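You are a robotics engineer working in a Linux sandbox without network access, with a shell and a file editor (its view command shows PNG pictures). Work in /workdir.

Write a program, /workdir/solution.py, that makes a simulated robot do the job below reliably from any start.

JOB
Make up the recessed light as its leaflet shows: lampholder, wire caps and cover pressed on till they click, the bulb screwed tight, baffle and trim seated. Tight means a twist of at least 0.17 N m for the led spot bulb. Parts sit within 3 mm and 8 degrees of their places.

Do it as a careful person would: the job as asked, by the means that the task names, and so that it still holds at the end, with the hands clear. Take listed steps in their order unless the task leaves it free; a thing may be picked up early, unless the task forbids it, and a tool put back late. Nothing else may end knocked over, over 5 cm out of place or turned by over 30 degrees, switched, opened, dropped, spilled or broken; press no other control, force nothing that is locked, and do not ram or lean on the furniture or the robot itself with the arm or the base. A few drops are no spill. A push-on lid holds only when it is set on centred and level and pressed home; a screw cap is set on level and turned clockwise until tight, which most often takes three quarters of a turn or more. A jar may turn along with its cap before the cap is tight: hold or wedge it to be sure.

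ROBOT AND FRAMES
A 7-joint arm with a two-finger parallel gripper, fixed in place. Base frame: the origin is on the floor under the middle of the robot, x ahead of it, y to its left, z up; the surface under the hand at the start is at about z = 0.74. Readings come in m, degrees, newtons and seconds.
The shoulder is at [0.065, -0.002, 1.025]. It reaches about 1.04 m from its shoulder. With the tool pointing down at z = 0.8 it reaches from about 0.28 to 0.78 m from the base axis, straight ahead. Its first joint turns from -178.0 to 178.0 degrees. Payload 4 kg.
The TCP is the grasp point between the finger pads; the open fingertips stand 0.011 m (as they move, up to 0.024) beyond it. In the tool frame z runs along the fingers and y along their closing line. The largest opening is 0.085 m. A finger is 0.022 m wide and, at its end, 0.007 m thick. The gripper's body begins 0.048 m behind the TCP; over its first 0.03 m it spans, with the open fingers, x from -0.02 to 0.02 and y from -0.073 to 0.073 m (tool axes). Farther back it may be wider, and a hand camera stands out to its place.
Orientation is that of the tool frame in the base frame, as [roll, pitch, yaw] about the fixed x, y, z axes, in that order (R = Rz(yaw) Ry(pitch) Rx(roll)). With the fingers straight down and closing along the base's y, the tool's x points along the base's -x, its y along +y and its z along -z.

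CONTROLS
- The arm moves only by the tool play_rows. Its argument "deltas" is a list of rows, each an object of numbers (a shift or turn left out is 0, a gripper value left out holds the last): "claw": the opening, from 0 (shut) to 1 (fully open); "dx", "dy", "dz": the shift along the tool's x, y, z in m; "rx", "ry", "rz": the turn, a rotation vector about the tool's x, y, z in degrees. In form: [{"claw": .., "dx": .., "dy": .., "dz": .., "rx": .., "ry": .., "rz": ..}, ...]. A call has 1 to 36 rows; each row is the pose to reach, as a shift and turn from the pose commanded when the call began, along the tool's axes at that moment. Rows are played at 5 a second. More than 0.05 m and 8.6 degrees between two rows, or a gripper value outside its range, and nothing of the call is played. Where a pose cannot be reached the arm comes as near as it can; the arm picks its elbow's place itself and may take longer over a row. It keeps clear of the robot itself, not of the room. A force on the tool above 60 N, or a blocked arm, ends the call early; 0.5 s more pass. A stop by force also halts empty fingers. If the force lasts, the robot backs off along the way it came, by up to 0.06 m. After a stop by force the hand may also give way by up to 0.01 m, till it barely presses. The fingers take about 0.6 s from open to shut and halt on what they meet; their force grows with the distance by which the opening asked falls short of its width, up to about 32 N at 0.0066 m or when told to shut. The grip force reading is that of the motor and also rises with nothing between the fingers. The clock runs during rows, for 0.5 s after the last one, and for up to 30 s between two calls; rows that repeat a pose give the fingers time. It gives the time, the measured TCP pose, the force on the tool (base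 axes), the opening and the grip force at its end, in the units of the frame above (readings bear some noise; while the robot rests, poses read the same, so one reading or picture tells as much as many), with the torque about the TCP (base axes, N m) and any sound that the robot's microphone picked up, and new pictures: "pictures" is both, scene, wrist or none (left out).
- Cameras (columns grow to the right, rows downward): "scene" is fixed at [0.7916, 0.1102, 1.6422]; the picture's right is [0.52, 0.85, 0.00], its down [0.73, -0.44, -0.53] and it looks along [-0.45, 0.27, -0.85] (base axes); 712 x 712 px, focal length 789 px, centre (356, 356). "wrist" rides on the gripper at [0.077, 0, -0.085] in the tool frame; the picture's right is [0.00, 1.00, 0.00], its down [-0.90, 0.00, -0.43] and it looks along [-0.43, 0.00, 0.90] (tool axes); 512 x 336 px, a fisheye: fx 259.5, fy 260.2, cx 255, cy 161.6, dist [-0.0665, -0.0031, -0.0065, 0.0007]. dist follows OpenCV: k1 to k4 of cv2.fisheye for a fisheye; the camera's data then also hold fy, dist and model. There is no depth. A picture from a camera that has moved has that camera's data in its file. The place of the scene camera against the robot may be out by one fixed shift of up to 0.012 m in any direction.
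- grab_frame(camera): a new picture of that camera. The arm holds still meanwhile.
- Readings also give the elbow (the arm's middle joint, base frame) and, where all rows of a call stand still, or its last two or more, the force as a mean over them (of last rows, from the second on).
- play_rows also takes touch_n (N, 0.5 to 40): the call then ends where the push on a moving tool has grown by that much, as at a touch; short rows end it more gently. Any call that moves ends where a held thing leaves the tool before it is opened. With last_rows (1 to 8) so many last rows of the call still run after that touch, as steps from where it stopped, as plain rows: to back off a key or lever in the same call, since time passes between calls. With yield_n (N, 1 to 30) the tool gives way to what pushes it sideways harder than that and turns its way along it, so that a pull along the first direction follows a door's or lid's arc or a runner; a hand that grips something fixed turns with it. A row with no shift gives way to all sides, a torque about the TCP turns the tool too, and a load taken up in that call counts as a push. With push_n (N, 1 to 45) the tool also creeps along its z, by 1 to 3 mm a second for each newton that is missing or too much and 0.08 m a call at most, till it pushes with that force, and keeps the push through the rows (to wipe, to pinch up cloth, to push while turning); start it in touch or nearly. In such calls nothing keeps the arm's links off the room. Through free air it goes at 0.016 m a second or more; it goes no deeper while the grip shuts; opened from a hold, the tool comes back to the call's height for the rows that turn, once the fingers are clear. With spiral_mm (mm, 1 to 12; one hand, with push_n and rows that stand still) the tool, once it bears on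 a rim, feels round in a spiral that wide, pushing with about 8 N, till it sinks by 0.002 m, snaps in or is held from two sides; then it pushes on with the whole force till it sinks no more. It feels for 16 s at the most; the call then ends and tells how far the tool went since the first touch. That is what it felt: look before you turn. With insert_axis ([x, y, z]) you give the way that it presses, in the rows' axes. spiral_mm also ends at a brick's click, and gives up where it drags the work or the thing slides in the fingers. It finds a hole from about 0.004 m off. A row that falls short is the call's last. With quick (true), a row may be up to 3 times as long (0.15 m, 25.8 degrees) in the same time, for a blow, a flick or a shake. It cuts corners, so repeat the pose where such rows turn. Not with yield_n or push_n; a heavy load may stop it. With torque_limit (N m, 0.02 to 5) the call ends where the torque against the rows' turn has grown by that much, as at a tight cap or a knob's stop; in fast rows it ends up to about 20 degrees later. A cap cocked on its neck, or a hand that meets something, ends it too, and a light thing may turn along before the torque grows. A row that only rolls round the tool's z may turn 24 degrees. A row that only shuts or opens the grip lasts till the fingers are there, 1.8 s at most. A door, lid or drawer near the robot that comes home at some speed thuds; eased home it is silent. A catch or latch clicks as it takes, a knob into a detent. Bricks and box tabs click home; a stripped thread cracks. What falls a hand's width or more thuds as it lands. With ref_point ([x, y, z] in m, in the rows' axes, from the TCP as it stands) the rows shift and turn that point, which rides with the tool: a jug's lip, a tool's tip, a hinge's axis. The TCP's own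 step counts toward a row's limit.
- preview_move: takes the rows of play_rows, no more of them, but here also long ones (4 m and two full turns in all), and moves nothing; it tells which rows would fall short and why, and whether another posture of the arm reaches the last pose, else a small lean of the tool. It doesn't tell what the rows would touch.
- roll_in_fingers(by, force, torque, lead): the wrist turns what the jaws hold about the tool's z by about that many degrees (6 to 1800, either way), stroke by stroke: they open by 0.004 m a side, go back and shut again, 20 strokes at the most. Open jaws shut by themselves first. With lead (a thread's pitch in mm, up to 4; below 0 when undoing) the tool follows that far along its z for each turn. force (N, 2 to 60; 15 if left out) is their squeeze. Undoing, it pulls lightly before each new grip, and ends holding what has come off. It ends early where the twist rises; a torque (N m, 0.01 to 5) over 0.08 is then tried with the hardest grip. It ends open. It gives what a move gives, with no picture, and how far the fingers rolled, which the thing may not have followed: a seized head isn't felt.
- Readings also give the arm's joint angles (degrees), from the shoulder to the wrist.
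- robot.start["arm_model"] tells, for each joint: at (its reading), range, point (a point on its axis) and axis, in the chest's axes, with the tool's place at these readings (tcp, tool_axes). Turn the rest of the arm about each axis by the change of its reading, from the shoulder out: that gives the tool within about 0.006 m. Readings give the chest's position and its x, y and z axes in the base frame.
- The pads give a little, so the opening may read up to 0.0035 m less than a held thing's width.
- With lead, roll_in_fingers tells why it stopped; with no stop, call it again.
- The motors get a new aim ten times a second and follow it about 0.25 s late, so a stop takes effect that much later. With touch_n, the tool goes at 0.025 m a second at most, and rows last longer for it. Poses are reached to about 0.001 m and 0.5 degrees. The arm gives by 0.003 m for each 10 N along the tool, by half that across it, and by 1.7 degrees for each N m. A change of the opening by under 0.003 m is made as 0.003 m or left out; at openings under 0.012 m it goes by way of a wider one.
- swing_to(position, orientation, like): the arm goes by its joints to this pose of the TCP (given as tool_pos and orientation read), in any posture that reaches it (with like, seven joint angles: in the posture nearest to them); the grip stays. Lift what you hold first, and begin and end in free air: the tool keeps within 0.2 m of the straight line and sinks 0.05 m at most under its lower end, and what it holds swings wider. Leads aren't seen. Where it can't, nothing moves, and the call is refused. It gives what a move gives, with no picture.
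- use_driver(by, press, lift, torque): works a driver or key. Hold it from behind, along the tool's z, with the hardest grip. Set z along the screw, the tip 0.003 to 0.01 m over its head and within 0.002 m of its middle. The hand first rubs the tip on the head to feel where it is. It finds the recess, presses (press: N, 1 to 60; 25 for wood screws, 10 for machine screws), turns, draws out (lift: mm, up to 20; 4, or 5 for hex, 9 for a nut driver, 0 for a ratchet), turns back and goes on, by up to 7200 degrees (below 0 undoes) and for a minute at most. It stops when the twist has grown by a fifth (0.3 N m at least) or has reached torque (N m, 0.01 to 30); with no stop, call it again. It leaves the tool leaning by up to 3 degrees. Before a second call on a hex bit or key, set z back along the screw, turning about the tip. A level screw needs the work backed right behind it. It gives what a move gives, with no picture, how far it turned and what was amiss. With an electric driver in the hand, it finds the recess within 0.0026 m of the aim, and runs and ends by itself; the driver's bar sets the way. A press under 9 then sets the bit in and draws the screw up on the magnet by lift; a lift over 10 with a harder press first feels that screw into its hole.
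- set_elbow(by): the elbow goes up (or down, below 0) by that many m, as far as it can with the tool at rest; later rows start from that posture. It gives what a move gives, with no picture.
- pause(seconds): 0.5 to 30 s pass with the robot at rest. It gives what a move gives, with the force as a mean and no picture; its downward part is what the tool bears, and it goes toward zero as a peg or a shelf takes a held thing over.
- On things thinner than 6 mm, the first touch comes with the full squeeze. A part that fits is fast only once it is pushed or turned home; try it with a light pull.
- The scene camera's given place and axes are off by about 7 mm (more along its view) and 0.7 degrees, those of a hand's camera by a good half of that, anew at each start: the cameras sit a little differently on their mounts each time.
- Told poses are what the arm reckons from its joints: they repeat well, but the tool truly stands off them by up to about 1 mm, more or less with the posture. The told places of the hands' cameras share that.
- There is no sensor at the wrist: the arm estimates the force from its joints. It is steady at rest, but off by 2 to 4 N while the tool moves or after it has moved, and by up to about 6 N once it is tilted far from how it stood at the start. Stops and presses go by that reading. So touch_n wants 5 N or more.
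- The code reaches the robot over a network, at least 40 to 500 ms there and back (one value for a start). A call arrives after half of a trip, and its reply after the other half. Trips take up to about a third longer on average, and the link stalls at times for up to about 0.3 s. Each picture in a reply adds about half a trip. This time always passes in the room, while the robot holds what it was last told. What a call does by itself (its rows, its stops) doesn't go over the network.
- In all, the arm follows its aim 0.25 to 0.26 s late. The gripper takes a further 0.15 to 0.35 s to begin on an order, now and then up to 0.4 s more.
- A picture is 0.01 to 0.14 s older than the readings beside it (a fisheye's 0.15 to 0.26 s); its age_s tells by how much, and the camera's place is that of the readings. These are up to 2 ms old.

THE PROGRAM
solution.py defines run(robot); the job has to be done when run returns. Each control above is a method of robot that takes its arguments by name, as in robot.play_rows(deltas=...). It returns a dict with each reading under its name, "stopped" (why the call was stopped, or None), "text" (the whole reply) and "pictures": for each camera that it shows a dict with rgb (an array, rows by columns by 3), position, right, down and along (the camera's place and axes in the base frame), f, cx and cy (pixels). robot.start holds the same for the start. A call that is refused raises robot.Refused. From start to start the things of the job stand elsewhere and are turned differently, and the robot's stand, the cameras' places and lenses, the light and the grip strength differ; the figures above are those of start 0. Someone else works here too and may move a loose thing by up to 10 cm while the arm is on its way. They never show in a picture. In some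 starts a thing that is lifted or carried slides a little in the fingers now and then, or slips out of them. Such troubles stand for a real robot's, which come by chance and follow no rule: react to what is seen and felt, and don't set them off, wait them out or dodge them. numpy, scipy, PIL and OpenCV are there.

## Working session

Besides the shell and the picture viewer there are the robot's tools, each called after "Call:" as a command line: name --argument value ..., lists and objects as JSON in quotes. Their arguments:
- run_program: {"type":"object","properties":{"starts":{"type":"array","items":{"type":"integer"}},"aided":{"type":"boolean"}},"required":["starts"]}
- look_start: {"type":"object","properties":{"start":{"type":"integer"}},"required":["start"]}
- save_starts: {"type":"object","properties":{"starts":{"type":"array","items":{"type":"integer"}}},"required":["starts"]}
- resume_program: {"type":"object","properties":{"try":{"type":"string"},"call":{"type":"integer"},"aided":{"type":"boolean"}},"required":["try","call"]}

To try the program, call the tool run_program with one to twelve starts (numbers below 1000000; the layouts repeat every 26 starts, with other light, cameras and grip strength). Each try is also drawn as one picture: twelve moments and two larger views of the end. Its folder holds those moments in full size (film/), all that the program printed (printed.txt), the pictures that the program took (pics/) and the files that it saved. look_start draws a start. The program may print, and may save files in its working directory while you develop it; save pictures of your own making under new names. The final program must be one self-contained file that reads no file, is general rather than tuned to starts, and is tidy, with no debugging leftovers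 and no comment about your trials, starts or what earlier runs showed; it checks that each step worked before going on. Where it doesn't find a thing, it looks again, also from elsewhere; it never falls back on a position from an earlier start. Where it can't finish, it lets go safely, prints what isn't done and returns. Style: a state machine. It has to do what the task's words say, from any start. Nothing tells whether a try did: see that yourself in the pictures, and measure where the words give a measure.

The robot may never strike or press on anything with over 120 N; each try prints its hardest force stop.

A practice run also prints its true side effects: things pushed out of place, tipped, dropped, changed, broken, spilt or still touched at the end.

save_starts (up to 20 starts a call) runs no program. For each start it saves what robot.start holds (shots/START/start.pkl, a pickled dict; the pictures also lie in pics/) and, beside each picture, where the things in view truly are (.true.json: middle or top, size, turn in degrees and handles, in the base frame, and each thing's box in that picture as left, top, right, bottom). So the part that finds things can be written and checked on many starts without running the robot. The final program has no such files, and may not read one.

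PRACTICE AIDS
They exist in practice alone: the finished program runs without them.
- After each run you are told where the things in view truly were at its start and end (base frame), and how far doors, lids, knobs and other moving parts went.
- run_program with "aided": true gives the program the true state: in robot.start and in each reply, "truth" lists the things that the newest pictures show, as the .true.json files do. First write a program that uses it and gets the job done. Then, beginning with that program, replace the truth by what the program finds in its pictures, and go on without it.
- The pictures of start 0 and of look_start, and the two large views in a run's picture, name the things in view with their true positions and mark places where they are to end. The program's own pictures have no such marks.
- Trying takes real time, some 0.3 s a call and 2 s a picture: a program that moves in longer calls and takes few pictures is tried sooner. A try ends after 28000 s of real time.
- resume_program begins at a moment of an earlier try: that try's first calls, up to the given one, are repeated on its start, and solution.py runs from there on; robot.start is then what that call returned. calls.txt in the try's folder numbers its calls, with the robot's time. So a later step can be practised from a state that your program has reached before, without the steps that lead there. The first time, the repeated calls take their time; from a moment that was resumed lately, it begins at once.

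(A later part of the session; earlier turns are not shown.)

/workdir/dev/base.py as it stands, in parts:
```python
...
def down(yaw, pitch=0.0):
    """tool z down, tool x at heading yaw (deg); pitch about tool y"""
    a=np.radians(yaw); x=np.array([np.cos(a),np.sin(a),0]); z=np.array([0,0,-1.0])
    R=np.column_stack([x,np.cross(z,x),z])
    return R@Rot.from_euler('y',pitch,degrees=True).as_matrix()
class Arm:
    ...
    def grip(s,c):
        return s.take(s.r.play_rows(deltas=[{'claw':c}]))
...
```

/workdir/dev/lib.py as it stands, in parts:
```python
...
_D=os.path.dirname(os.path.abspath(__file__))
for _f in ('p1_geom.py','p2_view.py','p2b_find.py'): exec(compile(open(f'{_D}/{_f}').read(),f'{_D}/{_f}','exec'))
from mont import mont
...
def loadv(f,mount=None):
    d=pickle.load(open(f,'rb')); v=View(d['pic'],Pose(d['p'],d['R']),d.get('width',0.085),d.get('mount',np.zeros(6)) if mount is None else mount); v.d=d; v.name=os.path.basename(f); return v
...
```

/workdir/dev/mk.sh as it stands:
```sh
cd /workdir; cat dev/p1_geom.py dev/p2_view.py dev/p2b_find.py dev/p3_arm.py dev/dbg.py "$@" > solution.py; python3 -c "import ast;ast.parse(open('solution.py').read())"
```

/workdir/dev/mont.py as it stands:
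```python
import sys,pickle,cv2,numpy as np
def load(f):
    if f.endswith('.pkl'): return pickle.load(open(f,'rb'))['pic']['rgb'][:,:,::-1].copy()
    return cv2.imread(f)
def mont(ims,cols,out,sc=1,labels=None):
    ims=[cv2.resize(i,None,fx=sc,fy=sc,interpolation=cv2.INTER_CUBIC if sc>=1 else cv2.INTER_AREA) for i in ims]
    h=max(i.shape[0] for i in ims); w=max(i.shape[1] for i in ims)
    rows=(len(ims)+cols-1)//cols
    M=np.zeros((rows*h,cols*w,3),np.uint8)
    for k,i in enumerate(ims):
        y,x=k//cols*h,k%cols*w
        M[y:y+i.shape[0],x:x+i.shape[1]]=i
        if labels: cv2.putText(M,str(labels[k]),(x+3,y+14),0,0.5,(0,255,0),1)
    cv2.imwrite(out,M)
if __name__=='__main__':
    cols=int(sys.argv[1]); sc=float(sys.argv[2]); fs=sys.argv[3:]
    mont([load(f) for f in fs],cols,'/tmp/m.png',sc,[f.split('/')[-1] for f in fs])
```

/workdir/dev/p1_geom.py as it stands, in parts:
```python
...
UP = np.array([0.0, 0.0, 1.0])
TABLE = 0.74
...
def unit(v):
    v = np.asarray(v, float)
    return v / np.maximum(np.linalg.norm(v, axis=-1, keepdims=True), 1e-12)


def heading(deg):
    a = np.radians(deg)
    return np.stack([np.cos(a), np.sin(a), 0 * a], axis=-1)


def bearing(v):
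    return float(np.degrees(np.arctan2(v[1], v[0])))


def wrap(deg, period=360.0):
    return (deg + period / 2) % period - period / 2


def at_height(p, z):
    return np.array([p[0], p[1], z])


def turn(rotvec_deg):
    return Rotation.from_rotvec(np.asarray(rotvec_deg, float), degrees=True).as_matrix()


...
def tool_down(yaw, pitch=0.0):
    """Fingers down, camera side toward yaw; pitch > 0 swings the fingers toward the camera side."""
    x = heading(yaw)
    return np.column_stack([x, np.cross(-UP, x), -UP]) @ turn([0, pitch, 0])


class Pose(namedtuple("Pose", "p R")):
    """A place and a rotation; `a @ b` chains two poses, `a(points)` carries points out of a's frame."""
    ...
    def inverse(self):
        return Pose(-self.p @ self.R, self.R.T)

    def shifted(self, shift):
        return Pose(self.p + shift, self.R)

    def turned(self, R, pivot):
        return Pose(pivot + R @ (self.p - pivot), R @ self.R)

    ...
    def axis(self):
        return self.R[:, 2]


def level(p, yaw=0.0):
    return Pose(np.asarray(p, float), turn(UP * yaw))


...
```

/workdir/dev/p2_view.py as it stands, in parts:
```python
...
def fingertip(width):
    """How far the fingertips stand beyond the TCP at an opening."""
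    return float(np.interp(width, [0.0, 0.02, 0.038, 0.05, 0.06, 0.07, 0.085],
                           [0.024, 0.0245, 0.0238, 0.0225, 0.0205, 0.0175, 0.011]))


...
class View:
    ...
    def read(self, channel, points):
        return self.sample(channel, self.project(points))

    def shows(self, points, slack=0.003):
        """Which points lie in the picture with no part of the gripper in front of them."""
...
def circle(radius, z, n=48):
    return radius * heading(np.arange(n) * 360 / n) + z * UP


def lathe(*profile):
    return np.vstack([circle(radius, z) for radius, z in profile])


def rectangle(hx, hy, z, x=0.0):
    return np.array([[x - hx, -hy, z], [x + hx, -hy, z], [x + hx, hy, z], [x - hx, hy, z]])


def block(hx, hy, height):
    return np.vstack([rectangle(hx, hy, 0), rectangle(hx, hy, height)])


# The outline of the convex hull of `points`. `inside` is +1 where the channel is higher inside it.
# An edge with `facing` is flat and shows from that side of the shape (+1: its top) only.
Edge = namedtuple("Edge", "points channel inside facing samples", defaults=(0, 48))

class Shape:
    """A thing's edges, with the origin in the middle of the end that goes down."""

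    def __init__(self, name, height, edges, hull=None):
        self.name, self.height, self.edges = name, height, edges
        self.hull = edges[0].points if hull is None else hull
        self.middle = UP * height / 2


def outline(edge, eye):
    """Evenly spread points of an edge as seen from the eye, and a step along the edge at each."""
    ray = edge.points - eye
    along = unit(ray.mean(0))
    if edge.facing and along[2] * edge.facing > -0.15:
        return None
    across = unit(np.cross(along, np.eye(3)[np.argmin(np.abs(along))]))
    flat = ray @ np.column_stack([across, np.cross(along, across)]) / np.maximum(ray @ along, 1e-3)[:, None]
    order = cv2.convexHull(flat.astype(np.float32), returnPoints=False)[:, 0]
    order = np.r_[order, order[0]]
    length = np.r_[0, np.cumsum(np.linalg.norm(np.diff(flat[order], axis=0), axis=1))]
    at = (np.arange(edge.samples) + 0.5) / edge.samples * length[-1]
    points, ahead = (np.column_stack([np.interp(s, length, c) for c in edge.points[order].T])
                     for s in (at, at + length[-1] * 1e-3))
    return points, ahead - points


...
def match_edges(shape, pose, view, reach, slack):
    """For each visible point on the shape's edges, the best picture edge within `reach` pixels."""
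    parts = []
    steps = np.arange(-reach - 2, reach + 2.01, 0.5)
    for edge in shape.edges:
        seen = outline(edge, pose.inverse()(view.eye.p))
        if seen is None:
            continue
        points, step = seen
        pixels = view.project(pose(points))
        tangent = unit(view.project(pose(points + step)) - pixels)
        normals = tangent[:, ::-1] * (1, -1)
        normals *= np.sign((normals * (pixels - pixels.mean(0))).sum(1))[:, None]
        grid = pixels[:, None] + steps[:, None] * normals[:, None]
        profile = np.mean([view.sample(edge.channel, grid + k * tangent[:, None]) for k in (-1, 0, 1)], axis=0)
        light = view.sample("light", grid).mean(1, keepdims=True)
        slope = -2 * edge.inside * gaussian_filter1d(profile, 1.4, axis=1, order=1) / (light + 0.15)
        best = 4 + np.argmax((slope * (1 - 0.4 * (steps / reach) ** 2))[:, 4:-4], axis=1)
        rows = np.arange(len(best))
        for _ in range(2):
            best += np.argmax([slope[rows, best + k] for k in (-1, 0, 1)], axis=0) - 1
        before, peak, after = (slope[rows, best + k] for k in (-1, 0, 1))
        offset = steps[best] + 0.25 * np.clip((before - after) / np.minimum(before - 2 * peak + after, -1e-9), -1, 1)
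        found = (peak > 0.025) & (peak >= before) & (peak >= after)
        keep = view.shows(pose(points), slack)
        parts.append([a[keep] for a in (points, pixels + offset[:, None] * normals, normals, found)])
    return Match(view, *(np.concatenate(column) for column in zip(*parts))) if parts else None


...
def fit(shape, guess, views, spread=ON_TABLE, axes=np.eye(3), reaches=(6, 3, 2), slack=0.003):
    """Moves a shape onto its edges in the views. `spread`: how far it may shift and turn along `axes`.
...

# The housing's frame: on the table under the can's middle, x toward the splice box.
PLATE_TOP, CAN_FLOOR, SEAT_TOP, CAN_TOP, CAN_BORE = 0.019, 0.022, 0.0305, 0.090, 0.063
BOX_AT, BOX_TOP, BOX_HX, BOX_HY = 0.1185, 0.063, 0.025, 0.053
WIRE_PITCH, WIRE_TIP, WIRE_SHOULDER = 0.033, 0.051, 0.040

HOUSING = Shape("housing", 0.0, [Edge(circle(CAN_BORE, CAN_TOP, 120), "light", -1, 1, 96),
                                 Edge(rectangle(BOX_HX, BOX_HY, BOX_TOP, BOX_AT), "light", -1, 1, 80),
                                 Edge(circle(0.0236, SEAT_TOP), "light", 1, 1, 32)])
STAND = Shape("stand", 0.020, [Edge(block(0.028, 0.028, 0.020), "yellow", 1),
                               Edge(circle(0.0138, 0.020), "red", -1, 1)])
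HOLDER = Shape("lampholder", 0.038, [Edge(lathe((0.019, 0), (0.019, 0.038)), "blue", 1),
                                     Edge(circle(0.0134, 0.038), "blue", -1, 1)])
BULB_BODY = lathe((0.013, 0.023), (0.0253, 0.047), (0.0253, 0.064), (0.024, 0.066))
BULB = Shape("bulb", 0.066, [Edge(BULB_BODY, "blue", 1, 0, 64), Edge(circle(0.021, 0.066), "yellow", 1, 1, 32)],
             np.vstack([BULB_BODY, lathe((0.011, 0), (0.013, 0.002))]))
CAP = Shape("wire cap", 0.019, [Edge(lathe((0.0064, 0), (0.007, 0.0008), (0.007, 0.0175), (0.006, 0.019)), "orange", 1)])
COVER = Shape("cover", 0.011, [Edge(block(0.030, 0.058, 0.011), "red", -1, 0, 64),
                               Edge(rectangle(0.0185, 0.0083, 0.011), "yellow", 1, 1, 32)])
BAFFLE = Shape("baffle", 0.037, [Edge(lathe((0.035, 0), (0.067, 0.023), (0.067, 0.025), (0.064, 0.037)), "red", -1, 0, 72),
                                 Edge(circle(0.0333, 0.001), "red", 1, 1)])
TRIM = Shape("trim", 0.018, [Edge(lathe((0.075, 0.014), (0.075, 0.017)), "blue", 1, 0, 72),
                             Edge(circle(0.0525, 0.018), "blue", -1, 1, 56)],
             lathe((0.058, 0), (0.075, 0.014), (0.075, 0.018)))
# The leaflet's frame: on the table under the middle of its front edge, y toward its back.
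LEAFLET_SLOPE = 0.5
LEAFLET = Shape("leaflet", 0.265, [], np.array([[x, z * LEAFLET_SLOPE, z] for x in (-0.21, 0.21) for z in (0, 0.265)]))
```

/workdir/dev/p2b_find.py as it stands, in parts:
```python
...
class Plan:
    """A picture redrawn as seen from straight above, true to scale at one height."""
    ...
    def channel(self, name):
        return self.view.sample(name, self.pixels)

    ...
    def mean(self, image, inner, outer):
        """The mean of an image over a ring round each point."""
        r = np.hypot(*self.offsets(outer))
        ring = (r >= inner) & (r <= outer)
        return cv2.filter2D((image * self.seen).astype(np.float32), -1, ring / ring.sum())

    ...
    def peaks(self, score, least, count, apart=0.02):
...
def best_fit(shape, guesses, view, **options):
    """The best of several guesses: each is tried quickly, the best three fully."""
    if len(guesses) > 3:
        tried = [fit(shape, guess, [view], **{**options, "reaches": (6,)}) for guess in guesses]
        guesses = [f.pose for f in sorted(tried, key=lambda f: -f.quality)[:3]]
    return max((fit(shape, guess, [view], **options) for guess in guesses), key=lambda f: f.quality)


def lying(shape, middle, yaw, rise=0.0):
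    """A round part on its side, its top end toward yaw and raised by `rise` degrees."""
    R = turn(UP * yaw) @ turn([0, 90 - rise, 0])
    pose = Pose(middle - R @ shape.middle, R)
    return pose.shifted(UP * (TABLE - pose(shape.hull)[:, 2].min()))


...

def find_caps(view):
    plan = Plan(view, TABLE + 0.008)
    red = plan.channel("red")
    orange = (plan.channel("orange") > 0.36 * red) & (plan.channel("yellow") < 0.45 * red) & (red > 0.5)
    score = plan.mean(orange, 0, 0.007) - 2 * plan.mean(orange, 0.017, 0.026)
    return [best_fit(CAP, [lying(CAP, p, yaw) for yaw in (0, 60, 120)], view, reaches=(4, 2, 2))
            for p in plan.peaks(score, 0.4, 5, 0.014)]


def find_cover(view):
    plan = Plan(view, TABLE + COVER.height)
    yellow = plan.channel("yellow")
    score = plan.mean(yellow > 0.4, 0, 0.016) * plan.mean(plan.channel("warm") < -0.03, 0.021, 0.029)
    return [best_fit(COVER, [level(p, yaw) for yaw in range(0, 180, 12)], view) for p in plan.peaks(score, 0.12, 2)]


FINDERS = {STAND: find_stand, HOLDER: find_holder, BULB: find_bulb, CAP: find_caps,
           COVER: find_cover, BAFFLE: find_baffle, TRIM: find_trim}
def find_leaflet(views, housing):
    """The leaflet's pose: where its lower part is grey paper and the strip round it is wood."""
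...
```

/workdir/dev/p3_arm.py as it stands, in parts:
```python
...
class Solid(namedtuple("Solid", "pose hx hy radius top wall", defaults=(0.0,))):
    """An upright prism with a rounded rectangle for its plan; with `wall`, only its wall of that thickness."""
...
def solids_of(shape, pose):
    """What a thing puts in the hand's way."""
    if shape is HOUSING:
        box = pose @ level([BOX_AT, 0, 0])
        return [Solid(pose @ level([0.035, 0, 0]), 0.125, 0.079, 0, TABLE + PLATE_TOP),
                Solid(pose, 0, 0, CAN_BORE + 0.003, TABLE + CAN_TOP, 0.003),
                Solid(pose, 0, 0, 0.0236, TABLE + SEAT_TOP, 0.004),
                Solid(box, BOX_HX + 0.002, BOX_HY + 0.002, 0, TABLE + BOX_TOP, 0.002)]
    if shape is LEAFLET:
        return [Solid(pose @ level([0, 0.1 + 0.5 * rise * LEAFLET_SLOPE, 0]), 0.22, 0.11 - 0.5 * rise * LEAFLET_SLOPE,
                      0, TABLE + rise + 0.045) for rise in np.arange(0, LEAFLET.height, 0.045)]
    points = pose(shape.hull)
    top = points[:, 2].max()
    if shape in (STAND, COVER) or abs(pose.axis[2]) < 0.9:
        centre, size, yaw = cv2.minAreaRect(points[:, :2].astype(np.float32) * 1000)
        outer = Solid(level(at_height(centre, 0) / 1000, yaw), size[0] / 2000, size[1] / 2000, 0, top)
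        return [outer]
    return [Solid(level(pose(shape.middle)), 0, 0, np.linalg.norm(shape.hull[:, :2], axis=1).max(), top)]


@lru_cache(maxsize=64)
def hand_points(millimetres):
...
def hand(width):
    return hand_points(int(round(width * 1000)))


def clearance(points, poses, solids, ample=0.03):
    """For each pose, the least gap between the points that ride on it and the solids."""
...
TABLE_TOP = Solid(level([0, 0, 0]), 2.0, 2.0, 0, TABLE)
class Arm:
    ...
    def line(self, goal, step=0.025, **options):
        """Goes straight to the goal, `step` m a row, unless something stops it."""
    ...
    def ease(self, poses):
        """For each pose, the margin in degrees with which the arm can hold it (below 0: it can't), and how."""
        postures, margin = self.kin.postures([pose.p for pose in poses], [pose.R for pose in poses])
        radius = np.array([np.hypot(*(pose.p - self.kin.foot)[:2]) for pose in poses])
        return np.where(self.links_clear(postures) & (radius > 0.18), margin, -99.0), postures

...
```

View /tmp/m.png

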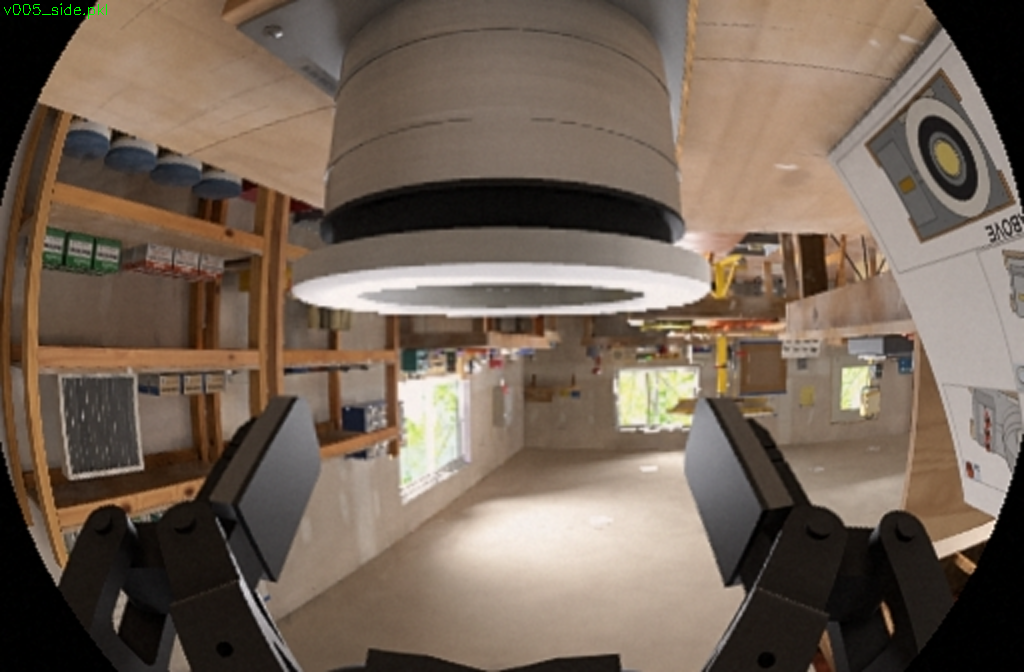

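```bash
cd /workdir; nproc; cat > dev/ev1.py <<'E'
import sys; sys.path.insert(0,'/workdir/dev')
from lib import *
from multiprocessing import Pool
cv2.setNumThreads(1)
D=pickle.load(open('/workdir/dev/D.pkl','rb'))
KEY={'lampholder':'lampholder','bulb':'bulb','wire cap':'cap','cover':'cover','baffle':'baffle','trim':'ring'}
def one(i):
    d=D[i]; H=Pose(*d['H']); out=[]
    for f in sorted(glob.glob(d['dir']+'/v*.pkl')):
        v=loadv(f,d['mount'])
        for sh,fn in FINDERS.items():
            for F in fn(v):
                c=F.pose(sh.middle); err=np.nan
                if sh is not STAND: err=min([np.linalg.norm((c-t['centre'])[:2]) for t in d['truth'] if KEY[sh.name] in t['name']])
                x=0
                if sh is CAP:
                    pts=F.pose(np.vstack([circle(0.002,z,6) for z in (0.005,0.0095,0.014)]))
                    x=np.median(v.read('orange',pts)/v.read('red',pts))
                out.append((i,os.path.basename(f),sh.name,F.quality,err,np.linalg.norm(c-v.eye.p),x,*H.inverse()(c)[:2]))
    return out
if __name__=='__main__':
    R=sum(Pool(4).map(one,list(D)),[]); pickle.dump(R,open('/tmp/R.pkl','wb'))
    for n in KEY:
        r=[x for x in R if x[2]==n]; good=np.array([x[3:] for x in r if x[4]<0.012]); bad=[x for x in r if x[4]>=0.012]
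        near=good[good[:,2]<0.25]
        print(n,len(good),'q pct',np.percentile(good[:,0],[0,5,25,50]),'near q',np.percentile(near[:,0],[0,5,50]),'near err',np.percentile(near[:,1],[50,90,100])*1000,'x',np.percentile(good[:,3],[0,2,10]))
        for x in sorted(bad,key=lambda x:-x[3])[:12 if n!='wire cap' else 30]: print('    ',x[0],x[1][:8],np.array(x[3:]).round(2))
E
OMP_NUM_THREADS=1 python3 dev/ev1.py
```

```text
2
lampholder 188 q pct [0.     0.6771 0.7567 0.8542] near q [0.     0.6106 0.8145] near err [0.8446 1.5258 2.7026] x [0. 0. 0.]
     18 v001_sur [ 0.7   0.62  0.58  0.    0.83 -0.19]
     7 v003_sur [ 0.69  0.66  0.59  0.    0.83 -0.17]
     21 v003_sur [ 0.67  0.6   0.62  0.    0.8  -0.17]
     0 v003_sur [ 0.59  0.41  0.51  0.    0.31 -0.14]
     18 v007_hou [ 0.57  0.36  0.35  0.   -0.07  0.18]
     23 v002_sur [0.55 0.25 0.57 0.   0.06 0.34]
     1 v003_sur [0.54 0.37 0.57 0.   0.06 0.17]
     6 v004_hou [ 0.51  0.32  0.43  0.   -0.15  0.26]
     14 v002_sur [0.51 0.4  0.52 0.   0.12 0.24]
     15 v002_sur [ 0.51  0.42  0.61  0.   -0.03  0.26]
     17 v001_sur [0.48 0.12 0.57 0.   0.1  0.26]
     19 v003_sur [ 0.48  0.09  0.5   0.   -0.    0.19]
bulb 155 q pct [0.4375 0.6421 0.8438 0.9375] near q [0.5625 0.6354 0.9529] near err [0.9556 1.6319 2.402 ] x [0. 0. 0.]
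     24 v001_sur [ 0.95  0.01  0.74  0.    0.39 -0.04]
     25 v002_sur [ 0.7   0.14  0.49  0.    0.12 -0.16]
     13 v003_sur [ 0.69  0.11  0.61  0.   -0.06 -0.1 ]
     6 v001_sur [0.65 0.67 0.61 0.   0.06 0.41]
     3 v002_sur [ 0.64  0.46  0.62  0.   -0.02  0.23]
     13 v002_sur [0.64 0.49 0.6  0.   0.31 0.23]
     2 v002_sur [ 0.63  0.37  0.49  0.    0.01 -0.11]
     13 v003_sur [0.62 0.43 0.62 0.   0.15 0.24]
     6 v001_sur [0.61 0.36 0.49 0.   0.14 0.1 ]
     8 v002_sur [0.6  0.36 0.54 0.   0.01 0.2 ]
     14 v007_hou [0.6  0.4  0.39 0.   0.24 0.22]
     21 v001_sur [ 0.6   0.42  0.6   0.   -0.05  0.19]
wire cap 662 q pct [0.375  0.6677 0.9583 1.    ] near q [0.375  0.5479 1.    ] near err [0.9159 2.8102 8.492 ] x [-0.1542  0.4401  0.5016]
     1 v002_sur [1.   0.34 0.62 0.44 0.42 0.14]
     19 v005_hou [ 0.92  0.05  0.34  0.33  0.3  -0.16]
     4 v001_sur [ 0.9   0.09  0.61  0.39  0.29 -0.11]
     14 v006_hou [ 0.89  0.08  0.41  0.37  0.29 -0.15]
     18 v001_sur [0.87 0.23 0.57 0.41 0.59 0.11]
     5 v001_sur [ 0.86  0.11  0.59  0.39  0.29 -0.15]
     3 v005_hou [ 0.85  0.05  0.36  0.36  0.33 -0.14]
     6 v002_sur [0.85 0.37 0.56 0.43 0.42 0.22]
     9 v002_sur [0.85 0.24 0.6  0.45 0.43 0.13]
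     16 v002_sur [0.85 0.29 0.62 0.43 0.42 0.14]
     19 v001_sur [0.85 0.24 0.55 0.44 0.55 0.01]
     0 v003_sur [0.83 0.24 0.63 0.47 0.42 0.  ]
     3 v013_cap [ 0.83  0.06  0.27  0.42  0.29 -0.11]
     5 v008_bul [ 0.83  0.42  0.31  0.45  0.61 -0.  ]
     7 v002_sur [0.83 0.49 0.61 0.43 0.52 0.22]
     7 v006_hou [ 0.83  0.05  0.42  0.42  0.29 -0.15]
     14 v009_cap [ 0.83  0.09  0.32  0.35  0.3  -0.11]
     15 v001_sur [ 0.81  0.23  0.58  0.42  0.57 -0.01]
     2 v006_hou [ 0.81  0.03  0.41  0.39  0.29 -0.15]
     6 v002_sur [0.81 0.44 0.6  0.43 0.5  0.24]
     10 v007_hou [ 0.81  0.05  0.41  0.38  0.29 -0.15]
     12 v013_bul [ 0.81  0.17  0.32  0.45  0.29 -0.15]
     14 v002_sur [0.81 0.16 0.59 0.43 0.43 0.21]
     2 v012_cap [ 0.8   0.03  0.3   0.38  0.29 -0.15]
     2 v012_cap [ 0.79  0.06  0.3   0.41  0.29 -0.11]
     6 v009_cov [0.79 0.29 0.24 0.47 0.42 0.09]
     12 v013_bul [ 0.79  0.14  0.32  0.47  0.29 -0.11]
     21 v003_sur [0.79 0.4  0.62 0.38 0.69 0.13]
     14 v012_bul [ 0.77  0.08  0.3   0.38  0.29 -0.15]
     6 v002_sur [0.77 0.48 0.64 0.45 0.56 0.23]
cover 284 q pct [0.3854 0.7376 0.9021 0.974 ] near q [0.5104 0.7973 0.9705] near err [0.9338 1.7842 6.383 ] x [0. 0. 0.]
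     18 v013_cap [ 0.42  0.03  0.27  0.    0.22 -0.07]
     18 v012_lam [ 0.4   0.02  0.24  0.    0.26 -0.06]
     18 v005_hou [ 0.37  0.02  0.31  0.    0.26 -0.06]
     2 v007_hou [ 0.36  0.02  0.32  0.    0.22 -0.03]
     9 v007_hou [ 0.35  0.02  0.36  0.    0.22 -0.12]
     19 v005_hou [ 0.35  0.02  0.29  0.    0.13 -0.17]
     2 v006_hou [ 0.35  0.02  0.32  0.    0.19 -0.05]
     2 v005_hou [ 0.34  0.02  0.27  0.    0.22 -0.03]
     24 v012_cov [0.34 0.02 0.21 0.   0.26 0.1 ]
     18 v007_hou [ 0.34  0.02  0.36  0.    0.26 -0.06]
     1 v008_cap [0.34 0.02 0.3  0.   0.24 0.01]
     8 v007_hou [ 0.34  0.03  0.34  0.    0.23 -0.05]
baffle 115 q pct [0.4034 0.6604 0.8917 0.9667] near q [0.4034 0.4508 0.95  ] near err [0.6139 1.2972 1.8368] x [0. 0. 0.]
     7 v003_sur [ 0.4   0.37  0.58  0.    0.1  -0.01]
     5 v003_sur [ 0.35  0.23  0.6   0.    0.   -0.02]
     21 v003_sur [ 0.34  0.28  0.59  0.   -0.   -0.02]
     19 v013_lam [ 0.34  0.11  0.37  0.   -0.03 -0.21]
     1 v001_sur [ 0.32  0.21  0.67  0.   -0.17  0.06]
     21 v009_bul [ 0.3   0.61  0.38  0.    0.33 -0.33]
     12 v001_sur [ 0.29  0.24  0.52  0.    0.01 -0.05]
     21 v004_hou [ 0.29  0.37  0.4   0.    0.08 -0.29]
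     10 v009_cap [ 0.28  0.44  0.28  0.    0.26 -0.29]
     4 v003_sur [0.28 0.23 0.57 0.   0.03 0.04]
     16 v003_sur [ 0.28  0.18  0.65  0.   -0.16  0.05]
     8 v001_sur [ 0.27  0.25  0.52  0.    0.02 -0.04]
trim 129 q pct [0.4833 0.6312 0.8047 0.8793] near q [0.4833 0.5411 0.9667] near err [0.7891 1.4192 2.4505] x [0. 0. 0.]
     1 v005_hou [0.27 0.27 0.34 0.   0.03 0.22]
     18 v001_sur [ 0.21  0.68  0.47  0.    0.35 -0.17]
     15 v001_sur [ 0.19  0.49  0.54  0.    0.23 -0.01]
     0 v001_sur [ 0.16  0.49  0.6   0.    0.27 -0.04]
     15 v003_sur [ 0.12  0.48  0.53  0.    0.23 -0.  ]
     21 v001_sur [0.08 0.51 0.62 0.   0.3  0.01]
```

```bash
cd /workdir; python3 - <<'E'
s=open('dev/p2_view.py').read()
s=s.replace('''# The outline of the convex hull of `points`. `inside` is +1 where the channel is higher inside it.
''','''# The outline of the convex hull of `points`. `inside` is +1 where the channel is higher inside it, 0 if either.
''')
s=s.replace('''        slope = -2 * edge.inside * gaussian_filter1d(profile, 1.4, axis=1, order=1) / (light + 0.15)
''','''        slope = -2 * gaussian_filter1d(profile, 1.4, axis=1, order=1) / (light + 0.15)
        slope = slope * edge.inside if edge.inside else np.abs(slope)
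''')
old=s[s.index("class Shape:"):s.index("def outline(")]
s=s.replace(old,'''class Shape:
    """A thing's edges, with the origin in the middle of the end that goes down.

    `rings` is what a round thing puts in the way when upright: (radius, top, wall or 0) each."""

    def __init__(self, name, height, edges, hull=None, rings=(), count=1):
        self.name, self.height, self.edges, self.rings, self.count = name, height, edges, rings, count
        self.hull = edges[0].points if hull is None else hull
        self.middle = UP * height / 2
        self.radius = np.linalg.norm(self.hull[:, :2], axis=1).max()


''')
old=s[s.index("# The housing's frame"):]
s=s.replace(old,'''# The housing's frame: on the table under the can's middle, x toward the splice box.
PLATE_TOP, CAN_FLOOR, SEAT_TOP, CAN_TOP, CAN_BORE = 0.019, 0.022, 0.0305, 0.090, 0.063
BOX_AT, BOX_TOP, BOX_HX, BOX_HY = 0.1185, 0.063, 0.025, 0.053
WIRE_PITCH, WIRE_TIP = 0.033, 0.051

HOUSING = Shape("housing", 0.0, [Edge(circle(CAN_BORE, CAN_TOP, 120), "light", -1, 1, 96),
                                 Edge(rectangle(BOX_HX, BOX_HY, BOX_TOP, BOX_AT), "light", -1, 1, 80),
                                 Edge(circle(0.0236, SEAT_TOP), "light", 1, 1, 32)])
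STAND = Shape("stand", 0.020, [Edge(block(0.028, 0.028, 0.020), "yellow", 1),
                               Edge(circle(0.0138, 0.020), "red", -1, 1)])
HOLDER = Shape("lampholder", 0.038, [Edge(lathe((0.019, 0), (0.019, 0.038)), "blue", 1),
                                     Edge(circle(0.0134, 0.038), "blue", -1, 1)], rings=[(0.019, 0.038, 0)])
BULB_BASE = lathe((0.011, 0), (0.013, 0.002), (0.013, 0.023))
BULB_BODY = lathe((0.013, 0.023), (0.0253, 0.047), (0.0253, 0.064), (0.024, 0.066))
BULB = Shape("bulb", 0.066, [Edge(BULB_BODY, "blue", 1, 0, 64), Edge(circle(0.021, 0.066), "yellow", 1, 1, 32)],
             np.vstack([BULB_BASE, BULB_BODY]), rings=[(0.0253, 0.066, 0)])
CAP = Shape("wire cap", 0.019, [Edge(lathe((0.0064, 0), (0.007, 0.0008), (0.007, 0.0175), (0.006, 0.019)), "orange", 1)],
            rings=[(0.007, 0.019, 0)], count=3)
COVER = Shape("cover", 0.011, [Edge(block(0.058, 0.030, 0.011), "red", -1, 0, 64),
                               Edge(rectangle(0.0083, 0.0185, 0.011), "yellow", 1, 1, 32)])
BAFFLE = Shape("baffle", 0.037, [Edge(lathe((0.035, 0), (0.067, 0.0215), (0.067, 0.0235), (0.063, 0.037)), "red", -1, 0, 72),
                                 Edge(circle(0.0333, 0.001), "red", 1, 1)],
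               rings=[(0.067, 0.024, 0.008), (0.063, 0.037, 0.004), (0.06, 0.014, 0.027)])
TRIM = Shape("trim", 0.018, [Edge(lathe((0.075, 0.0075), (0.075, 0.015), (0.07, 0.0175)), "blue", 1, 0, 72),
                             Edge(circle(0.0525, 0.016), "blue", -1, 1, 56)],
             lathe((0.058, 0), (0.075, 0.0075), (0.075, 0.018)), rings=[(0.075, 0.018, 0.0225)])
# The leaflet's frame: on the table under the middle of its front edge, y toward its back.
LEAFLET_SLOPE = 0.5
LEAFLET = Shape("leaflet", 0.265, [], np.array([[x, z * LEAFLET_SLOPE, z] for x in (-0.21, 0.21) for z in (0, 0.265)]))
''')
open('dev/p2_view.py','w').write(s)

s=open('dev/p2b_find.py').read()
old=s[s.index("def find_caps(view):"):s.index("def find_cover(view):")]
s=s.replace(old,'''def cap_coloured(view, pose):
    """Whether a place is deep orange and most of what lies round it is not."""
    middle = pose(CAP.middle)
    inner, outer = (view.read("orange", points) / (view.read("red", points) + 0.01)
                    for points in (middle + circle(0.003, 0, 12), middle + circle(0.019, 0)))
    return np.median(inner) > 0.44 and np.percentile(outer, 62) < 0.25


def find_caps(view):
    plan = Plan(view, TABLE + 0.008)
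    red = plan.channel("red")
    orange = (plan.channel("orange") > 0.4 * red) & (plan.channel("yellow") < 0.48 * red) & (red > 0.4)
    score = plan.mean(orange, 0, 0.007) - 2 * plan.mean(orange, 0.017, 0.026)
    fits = [best_fit(CAP, [lying(CAP, p, yaw) for yaw in (0, 45, 90, 135)] + [level(p)], view, reaches=(4, 2, 2))
            for p in plan.peaks(score, 0.4, 6, 0.014)]
    return [f for f in fits if cap_coloured(view, f.pose)]


def cap_sense(view, pose):
    """Above 0 where the picture shows the cap's closed end at the pose's top, below 0 where at its bottom.

    A dark groove runs round the cap nearer its closed end, and the open end has a dark hole."""
    eye = pose.inverse()(view.eye.p) - CAP.middle
    end_on, sense = unit(eye)[2], 0.0
    if abs(end_on) < 0.8:
        along = np.arange(0.002, 0.0171, 0.00025)
        side = 0.007 * heading(bearing(eye) + np.linspace(-50, 50, 30))
        light = view.read("red", pose(side[:, None] + along[:, None] * UP)).mean(0)
        dip = (np.roll(light, 8) + np.roll(light, -8)) / 2 / light - 1
        sense += dip[np.abs(along - 0.0125) < 0.0011].max() - dip[np.abs(along - 0.0065) < 0.0011].max()
    if abs(end_on) > 0.5:
        face = np.vstack([circle(r, CAP.height * (end_on > 0), 16) for r in (0.001, 0.002, 0.003, 0.004)])
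        light = view.read("red", pose(face))
        spot = 1 - np.percentile(light, 5) / np.percentile(light, 80)
        sense -= np.sign(end_on) * np.clip(spot - 0.17, -0.08, 0.15)
    return sense


''')
open('dev/p2b_find.py','w').write(s)

s=open('dev/p3_arm.py').read()
old=s[s.index("    points = pose(shape.hull)\n"):s.index("@lru_cache")]
s=s.replace(old,'''    if shape.rings and pose.axis[2] > 0.99:
        return [Solid(level(pose(shape.middle)), 0, 0, radius, pose.p[2] + top, wall) for radius, top, wall in shape.rings]
    pieces = [pose(points) for points in ((BULB_BASE, BULB_BODY) if shape is BULB else (shape.hull,))]
    boxes = [cv2.minAreaRect(points[:, :2].astype(np.float32) * 1000) for points in pieces]
    return [Solid(level(at_height(centre, 0) / 1000, yaw), size[0] / 2000, size[1] / 2000, 0, points[:, 2].max())
            for points, (centre, size, yaw) in zip(pieces, boxes)]


''')
s=s.replace('''                Solid(box, BOX_HX + 0.002, BOX_HY + 0.002, 0, TABLE + BOX_TOP, 0.002)]
''','''                Solid(box, BOX_HX + 0.002, BOX_HY + 0.002, 0, TABLE + BOX_TOP, 0.002)] + [
                Solid(box @ level([0, k * WIRE_PITCH, 0]), 0, 0, 0.003, TABLE + WIRE_TIP) for k in (-1, 0, 1)]
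''')
open('dev/p3_arm.py','w').write(s)
E
cat > dev/p4_bench.py <<'E'


# ---------------------------------------------------------------- what is where

class Thing:
    """A thing on the bench. `view` is the picture that its pose was taken from."""

    def __init__(self, shape, pose, quality=1.0, view=None):
        self.shape, self.pose, self.quality, self.view = shape, pose, quality, view
        self.fixed = shape in (HOUSING, LEAFLET)

    @property
    def middle(self):
        return self.pose(self.shape.middle)

    @property
    def range(self):
        return np.linalg.norm(self.view.eye.p - self.middle) if self.view else 0.3


class Bench:
    """The things found so far, kept up to date from each picture."""

    def __init__(self, housing, leaflet):
        self.housing, self.leaflet = housing, leaflet
        self.things = [Thing(HOUSING, housing), Thing(LEAFLET, leaflet)]
        self.table_marks = [leaflet([x, 0, 0]) for x in (-0.2, 0.2)]

    def solids(self, without=None):
        return [solid for thing in self.things if thing is not without for solid in solids_of(thing.shape, thing.pose)]

    def loose(self, shape):
        return [thing for thing in self.things if thing.shape is shape and not thing.fixed]

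    def left(self, shape):
        return shape.count - sum(thing.shape is shape and thing.fixed for thing in self.things)

    def forget(self, thing):
        self.things = [other for other in self.things if other is not thing]

    def hidden(self, points, view, things):
        """Which points lie inside or behind one of the things."""
        rays = points + np.arange(0, 0.2, 0.003)[:, None, None] * unit(view.eye.p - points)
        gaps = [solid.gap(rays) for thing in things for solid in solids_of(thing.shape, thing.pose)]
        return (np.min(gaps, axis=(0, 1)) < 0) if gaps else np.zeros(len(points), bool)

    def in_plain_sight(self, thing, view):
        points = thing.pose(thing.shape.hull[::max(1, len(thing.shape.hull) // 20)])
        others = [other for other in self.things if other is not thing]
        shown = view.shows(points) & ~self.hidden(points, view, others)
        return np.linalg.norm(view.eye.p - thing.middle) < 0.36 and shown.mean() > 0.85

    def enter(self, new):
        """Takes in a sighting, unless it is off the bench or a part of something seen better."""
        x, y, _ = self.housing.inverse()(new.middle)
        if new.quality < 0.6 or not (-0.42 < x < 0.52 and -0.32 < y < 0.34):
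            return
        for old in self.loose(new.shape):
            apart = np.linalg.norm(old.middle - new.middle)
            if apart < new.shape.radius + 0.007:
                better = new.quality - 0.8 * new.range > old.quality - 0.8 * old.range - 0.03
                if better or (apart > 0.006 and new.range < 0.3 and new.quality > 0.85):
                    old.pose, old.quality, old.view = new.pose, new.quality, new.view
                return
        rivals = [thing for thing in self.things if thing.fixed or thing.shape is STAND or new.quality < 0.8]
        if not self.hidden(new.pose([UP * new.shape.height * 0.6]), new.view, rivals)[0]:
            self.things.append(new)

    def observe(self, view):
        for shape, finder in FINDERS.items():
            if self.left(shape):
                for found in sorted(finder(view), key=lambda found: -found.quality):
                    self.enter(Thing(shape, found.pose, found.quality, view))
        for thing in list(self.things):
            if not thing.fixed and thing.view is not view and self.in_plain_sight(thing, view):
                there = fit(thing.shape, thing.pose, [view])
                if there.quality < 0.55 or (thing.shape is CAP and not cap_coloured(view, there.pose)):
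                    self.forget(thing)
        for shape in FINDERS:
            ranked = sorted(self.loose(shape), key=lambda thing: -thing.quality - 0.1 * (thing.view is view))
            for thing in ranked[self.left(shape):]:
                if thing.quality < 0.8 or not self.left(shape):
                    self.forget(thing)

    def mark_table(self):
        """Notes that there is table under everything now known."""
        self.table_marks += [thing.middle for thing in self.things if thing.quality > 0.8 and thing.shape is not LEAFLET]

    def free_spots(self, thing, foot):
        """Places well inside the table and the arm's reach with room round them, the handiest first."""
        marks = cv2.convexHull(np.array(self.table_marks)[:, :2].astype(np.float32))
        x, y = np.meshgrid(np.arange(-0.3, 0.4, 0.015), np.arange(-0.2, 0.2, 0.015))
        spots = self.housing(np.column_stack([x.ravel(), y.ravel(), 0 * x.ravel()]))
        inside = np.array([cv2.pointPolygonTest(marks, tuple(spot[:2]), True) for spot in spots])
        room = np.min([solid._replace(wall=0).gap(spots) for solid in self.solids(thing)], axis=0) - thing.shape.radius
        reach = np.linalg.norm((spots - foot)[:, :2], axis=1)
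        cost = (100 * np.linalg.norm((spots - thing.middle)[:, :2], axis=1) + 1000 * np.maximum(0.06 - room, 0)
                + 500 * np.maximum(np.abs(reach - 0.51) - 0.11, 0) + 1000 * np.maximum(0.025 - inside, 0))
        chosen = []
        for k in np.argsort(cost):
            if room[k] > 0.012 and inside[k] > 0 and all(np.linalg.norm(spots[k] - s) > 0.04 for s, _ in chosen):
                chosen.append((spots[k], cost[k]))
            if len(chosen) == 6:
                break
        return chosen


# ---------------------------------------------------------------- choosing grasps

# How the fingers take a part: the tool's pose in the part's frame, and the opening that they shut to.
# A hold that isn't `final` serves only to move the part to a better place on the table.
Hold = namedtuple("Hold", "tool width cost final")


def hold(point, depth, width, slant, cost, final=True):
    """The fingertips `depth` beyond a point of the part, slanted from its axis about their closing line."""
    R = tool_down(0, slant)
    return Hold(Pose(np.array(point) - R[:, 2] * (fingertip(width) - depth), R), width, cost, final)


def slants(least, most, step=15):
    return sorted({sign * slant for slant in range(least, most + 1, step) for sign in (1, -1)})


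END_TO_END = np.array([[0, 0, 1.0], [1, 0, 0], [0, 1, 0]])
HOLDS = {
    HOLDER: [hold((0, 0, 0.026), 0.007, 0.038, s, 0.3 * abs(s), abs(s) <= 15) for s in slants(0, 105)]
    + [hold((0, 0, 0.012), 0.007, 0.038, s, 30, False) for s in slants(120, 165)],
    BULB: [hold((0, 0, 0.0555), 0.012, 0.050, s, 0.3 * abs(abs(s) - 34) + 20 * (s > 0), abs(s) < 80)
           for s in slants(14, 104, 10)]
    + [hold((0, 0, 0.012), 0.006, 0.026, s, 40, False) for s in slants(60, 135)],
    CAP: [hold((0, 0, 0.0115), 0.004, 0.014, s, 0.3 * abs(s), abs(s) <= 15) for s in slants(0, 15)]
    + [hold((0, 0, 0.0115), 0.004, 0.014, s, 0.5 * abs(abs(s) - 45) + 4 * (s > 0), False)
       for s in slants(31, 59, 7) + slants(75, 90)]
    + [hold((0, 0, 0.0075), 0.004, 0.014, s, 25, False) for s in slants(105, 135)]
    + [Hold(Pose(np.array([0.005 - fingertip(0.019), y, 0.0095]), END_TO_END), 0.019, 30 + 1000 * abs(y), False)
       for y in (0, -0.006, 0.006)],
    COVER: [hold((x, 0, 0.0), 0.0, 0.060, s, 0.4 * abs(s) + 500 * abs(x))
            for s in slants(0, 40, 10) for x in (0, -0.015, 0.015, -0.03, 0.03)],
    BAFFLE: [hold((0, y, 0.019 + 0.00012 * abs(s)), 0.0, 0.008, s, abs(s)) for s in slants(0, 15) for y in (-0.063, 0.063)],
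    TRIM: [hold((0, y, 0.002), 0.0, 0.0225, s, 0.4 * abs(s)) for s in slants(0, 36, 12) for y in (-0.0638, 0.0638)],
}
HOVER = 0.045

# `grip` is the part's pose in the tool frame; `play` is how far each finger opens off it.
Grasp = namedtuple("Grasp", "tool grip hold play cost")
Move = namedtuple("Move", "grasp place play final cost")


class Planner:
    """Chooses how to take a part and where to put it, within the arm's reach and the room round the hand."""

    def __init__(self, arm, bench):
        self.arm, self.bench = arm, bench
        self.failed = []

    def strain(self, tools, width, plays, solids):
        """The cost of working at each tool pose (inf where it can't be done), and the fingers' play there."""
        cost, play = np.full(len(tools), np.inf), np.zeros(len(tools))
        if not tools:
            return cost, play
        (low, posture), (high, above) = (self.arm.ease([tool.shifted(UP * k) for tool in tools]) for k in (0, HOVER))
        margin = np.minimum(low, high)
        able = np.nonzero((margin > 7) & (np.abs(posture - above).max(1) < 45))[0]
        wrist = hand(width)[hand(width)[:, 2] < -0.03]
        able = able[clearance(wrist, [tools[k] for k in able], [TABLE_TOP]) > 0.006]
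        shut = clearance(hand(width), [tools[k] for k in able], solids, 0.01)
        able, shut = able[shut > 0.0005], shut[shut > 0.0005]
        for each in plays:
            gap = clearance(hand(width + 2 * each), [tools[k] for k in able], solids, 0.01)
            tight = 3000 * (0.01 - gap) + 2500 * (plays[0] - each) + 15000 * np.maximum(0.004 - gap, 0)
            better = (gap > 0.0015) & (tight < cost[able])
            cost[able[better]], play[able[better]] = tight[better], each
            able = able[gap < 0.01]
        cost += 2 * np.maximum(20 - margin, 0) + np.maximum(np.abs(posture[:, 0]) - 75, 0) + 6 * (posture[:, 5] < 0)
        for k in np.nonzero(np.isfinite(cost))[0]:
            cost[k] += sum(40 for distance, angle in map(tools[k].apart, self.failed) if distance < 0.03 and angle < 25)
        return cost, play

    def grasps(self, shape, pose, solids, final_only=False):
        """For each hold that can be had on a part, the best way to get it."""
        floor = pose(shape.hull)[:, 2].min()
        spins = [pose @ level([0, 0, 0], spin) for spin in range(0, 360, 180 if shape is COVER else 15)]
        options = []
        for each in HOLDS[shape]:
            for spun in spins if each.final or not final_only else ():
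                tool = spun @ each.tool
                if tool.axis[2] < -0.46 and abs(tool.R[2, 1]) < (0.14 if shape is CAP else 0.52):
                    up = unit(UP - tool.R[2, 1] * tool.R[:, 1])
                    tips = tool(hand(each.width)[hand(each.width)[:, 2] > 0])
                    options.append((each, spun, tool.shifted(up * max(0, floor + 0.0013 - tips[:, 2].min()) / up[2])))
        best = {}
        for width in {each.width for each, _, _ in options}:
            alike = [option for option in options if option[0].width == width]
            costs, plays = self.strain([tool for _, _, tool in alike], width, (0.008, 0.005, 0.0025), solids)
            for (each, spun, tool), cost, play in zip(alike, costs, plays):
                cost += each.cost + 25 * abs(tool.R[2, 1])
                if np.isfinite(cost) and (id(each) not in best or cost < best[id(each)].cost):
                    best[id(each)] = Grasp(tool, tool.inverse() @ spun, each, play, cost)
        return sorted(best.values(), key=lambda grasp: grasp.cost)

    def placings(self, grasp, places, solids, final):
        """The moves that bring a grasped part to one of the places, the best first."""
        places = [place for place in places if (place @ grasp.grip.inverse()).axis[2] < (-0.25 if final else -0.46)]
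        costs, plays = self.strain([place @ grasp.grip.inverse() for place in places], grasp.hold.width,
                                   (0.005, 0.002), solids)
        return [Move(grasp, places[k], plays[k], final, grasp.cost + costs[k])
                for k in np.argsort(costs) if np.isfinite(costs[k])]

    def homes(self, shape, home):
        return [home @ level([0, 0, 0], spin) for spin in range(0, 360, 180 if shape is COVER else 15)]

    def straight_home(self, shape, grasps, home, solids):
        best = None
        for grasp in grasps:
            if grasp.hold.final and (best is None or grasp.cost < best.cost - 3):
                for move in self.placings(grasp, self.homes(shape, home), solids, True)[:1]:
                    best = move if best is None or move.cost < best.cost else best
        return best

    def rests(self, shape, spot, upright):
        """The ways in which a part can rest at a spot."""
        if upright:
            return [level(spot, yaw) for yaw in range(0, 360, 20)] if shape is not BULB else []
        if shape not in (HOLDER, BULB, CAP):
            return []
        return [lying(shape, spot, yaw, 16 * (shape is BULB)) @ level([0, 0, 0], spin)
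                for yaw in range(0, 360, 20) for spin in (0, 180)]

    def plan(self, thing, pose, home, detours):
        """The best move home, else to a resting place from which at most `detours` - 1 more are needed."""
        shape, solids = thing.shape, self.bench.solids(thing)
        grasps = self.grasps(shape, pose, solids, not detours)
        direct = self.straight_home(shape, grasps, home, solids)
        if not detours or not grasps or (direct and direct.cost < 45):
            return direct
        options = [direct] if direct else []
        spots = self.bench.free_spots(Thing(shape, pose) if pose is not thing.pose else thing, self.arm.kin.foot)
        for upright in (True, False):
            moves = []
            for grasp in grasps[:8]:
                for spot, cost in spots[:4]:
                    moves += [move._replace(cost=move.cost + cost)
                              for move in self.placings(grasp, self.rests(shape, spot, upright), solids, False)[:2]]
                    if moves and min(move.cost for move in moves) < grasp.cost + cost + 5:
                        break
            for move in sorted(moves, key=lambda move: move.cost)[:3]:
                if options and move.cost + 25 > min(option.cost for option in options):
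                    break
                then = self.plan(thing, move.place, home, detours - 1)
                if then:
                    options.append(move._replace(cost=move.cost + 25 + then.cost))
        return min(options, key=lambda move: move.cost, default=None)
E
python3 - <<'E'
s=open('/workdir/dev/p4_bench.py').read()
s=s.replace("def free_spots(self, thing, foot):","def free_spots(self, thing, near, foot):").replace("(spots - thing.middle)[:, :2]","(spots - near)[:, :2]")
s=s.replace("self.bench.free_spots(Thing(shape, pose) if pose is not thing.pose else thing, self.arm.kin.foot)","self.bench.free_spots(thing, pose.p, self.arm.kin.foot)")
open('/workdir/dev/p4_bench.py','w').write(s)
s=open('/workdir/dev/lib.py').read()
s=s.replace("('p1_geom.py','p2_view.py','p2b_find.py')","('p1_geom.py','p2_view.py','p2b_find.py','p3_arm.py','p4_bench.py')")
s+='''
def LOG(*a): pass
def NOTE(*a): pass
class FakeRobot:
    def __init__(s,i): s.start=pickle.load(open(f'/workdir/shots/{i}/start.pkl','rb'))
'''
open('/workdir/dev/lib.py','w').write(s)
E
cat > dev/ev2.py <<'E'
import sys; sys.path.insert(0,'/workdir/dev')
from lib import *
from multiprocessing import Pool
cv2.setNumThreads(1)
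D=pickle.load(open('/workdir/dev/D.pkl','rb'))
KEY={'lampholder':'lampholder','bulb':'bulb','wire cap':'cap','cover':'cover','baffle':'baffle','trim':'ring','stand':'xx'}
def report(B,d):
    s=''
    for sh in FINDERS:
        T=[np.array(t['centre']) for t in d['truth'] if KEY[sh.name] in t['name']]
        L=B.loose(sh)
        if sh is STAND: T=[B.housing([0.315,-0.13,0.01])]
        for t in T:
            if not any(np.linalg.norm((x.middle-t)[:2])<0.008 for x in L): s+=f' MISS {sh.name}'
        for x in L:
            if not any(np.linalg.norm((x.middle-t)[:2])<0.008 for t in T): s+=f' GHOST {sh.name} {x.quality:.2f} {B.housing.inverse()(x.middle)[:2].round(2)}'
    return s
def one(i):
    d=D[i]; H=Pose(*d['H'])
    V=[loadv(f,d['mount']) for f in sorted(glob.glob(d['dir']+'/v*.pkl'))]
    L=find_leaflet(V[:3],H); B=Bench(H,L)
    t=[t for t in d['truth'] if 'leaflet' in t['name']][0]
    s=f"{i} leaf {(L.inverse()(t['centre'])*1000).round()} {wrap(t['yaw']-bearing(L.R[:,0])):.0f}"
    for v in V[:7]: B.observe(v)
    B.mark_table()
    s+=' | 7:'+report(B,d)
    for v in V[7:]: B.observe(v)
    s+=' | all:'+report(B,d)
    ev=[]
    for x in B.loose(CAP):
        t=min([t for t in d['truth'] if 'cap' in t['name']],key=lambda t:np.linalg.norm(x.middle-t['centre']))
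        if x.pose.axis@heading(t['yaw'])<0: x.pose=x.pose.turned(turn(UP*180),x.middle)
        ev.append(round(100*cap_sense(x.view,x.pose)))
    s+=f' sense {ev}'
    return s,(i,[(x.shape.name,x.pose.p,x.pose.R) for x in B.things],B.table_marks)
if __name__=='__main__':
    R=Pool(2).map(one,list(D))
    for s,_ in R: print(s)
    pickle.dump([r[1] for r in R],open('/workdir/dev/W.pkl','wb'))
E
time OMP_NUM_THREADS=1 python3 dev/ev2.py
```

```text
0 leaf [ -5.  91. 133.] 1 | 7: | all: MISS trim sense [12, 13, 5]
1 leaf [  0.  92. 133.] 1 | 7: | all: MISS trim sense [6, 9, 12]
2 leaf [  2.  95. 133.] 1 | 7: | all: sense [12, 7, 10]
3 leaf [ -2.  95. 133.] 1 | 7: | all: sense [2, 2, 3]
4 leaf [ -6.  94. 133.] -0 | 7: | all: sense [5, 10, 4]
5 leaf [ -1.  92. 133.] 2 | 7: | all: sense [1, 3, 2]
6 leaf [  2.  97. 133.] 0 | 7: | all: MISS trim sense [12, 9, 13]
7 leaf [ 10.  94. 133.] -1 | 7: MISS wire cap | all: sense [3, 4, 6]
8 leaf [  1.  97. 133.] -1 | 7: | all: sense [10, 14, 0]
9 leaf [ -2.  95. 133.] -1 | 7: | all: MISS trim sense [9, 8, 6]
10 leaf [ -1.  96. 133.] 1 | 7: | all: MISS trim sense [18, 7, 18]
11 leaf [ -6.  96. 133.] 1 | 7: | all: sense [4, -1, 11]
12 leaf [ -2.  90. 133.] 2 | 7: | all: sense [11, 7, 3]
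13 leaf [  2.  92. 133.] 1 | 7: | all: sense [8, -1, 1]
14 leaf [ -0.  95. 133.] -1 | 7: | all: MISS trim sense [2, 2, 10]
15 leaf [ -4.  94. 133.] 2 | 7: | all: sense [5, 1, 12]
16 leaf [  2.  91. 133.] 1 | 7: | all: sense [1, 9, 12]
17 leaf [ -2.  95. 133.] -0 | 7: | all: MISS lampholder sense [4, 12, 2]
18 leaf [ -5.  95. 133.] 1 | 7: | all: sense [5, 7, 3]
19 leaf [ -1.  93. 133.] -1 | 7: | all: MISS trim sense [13, 5, 3]
21 leaf [-12.  95. 133.] -2 | 7: | all: sense [8, 5, 10]
22 leaf [ -4.  97. 133.] 1 | 7: | all: MISS trim sense [3, 5, 4]
23 leaf [  3.  92. 133.] 0 | 7: | all: sense [5, 6, 5]
24 leaf [  5.  93. 133.] 0 | 7: | all: MISS trim sense [1, 0, 3]
25 leaf [ -1.  94. 133.] 0 | 7: | all: MISS wire cap MISS trim sense [2, 2]
real	1m21.674s
user	2m33.992s
sys	0m3.120s
```

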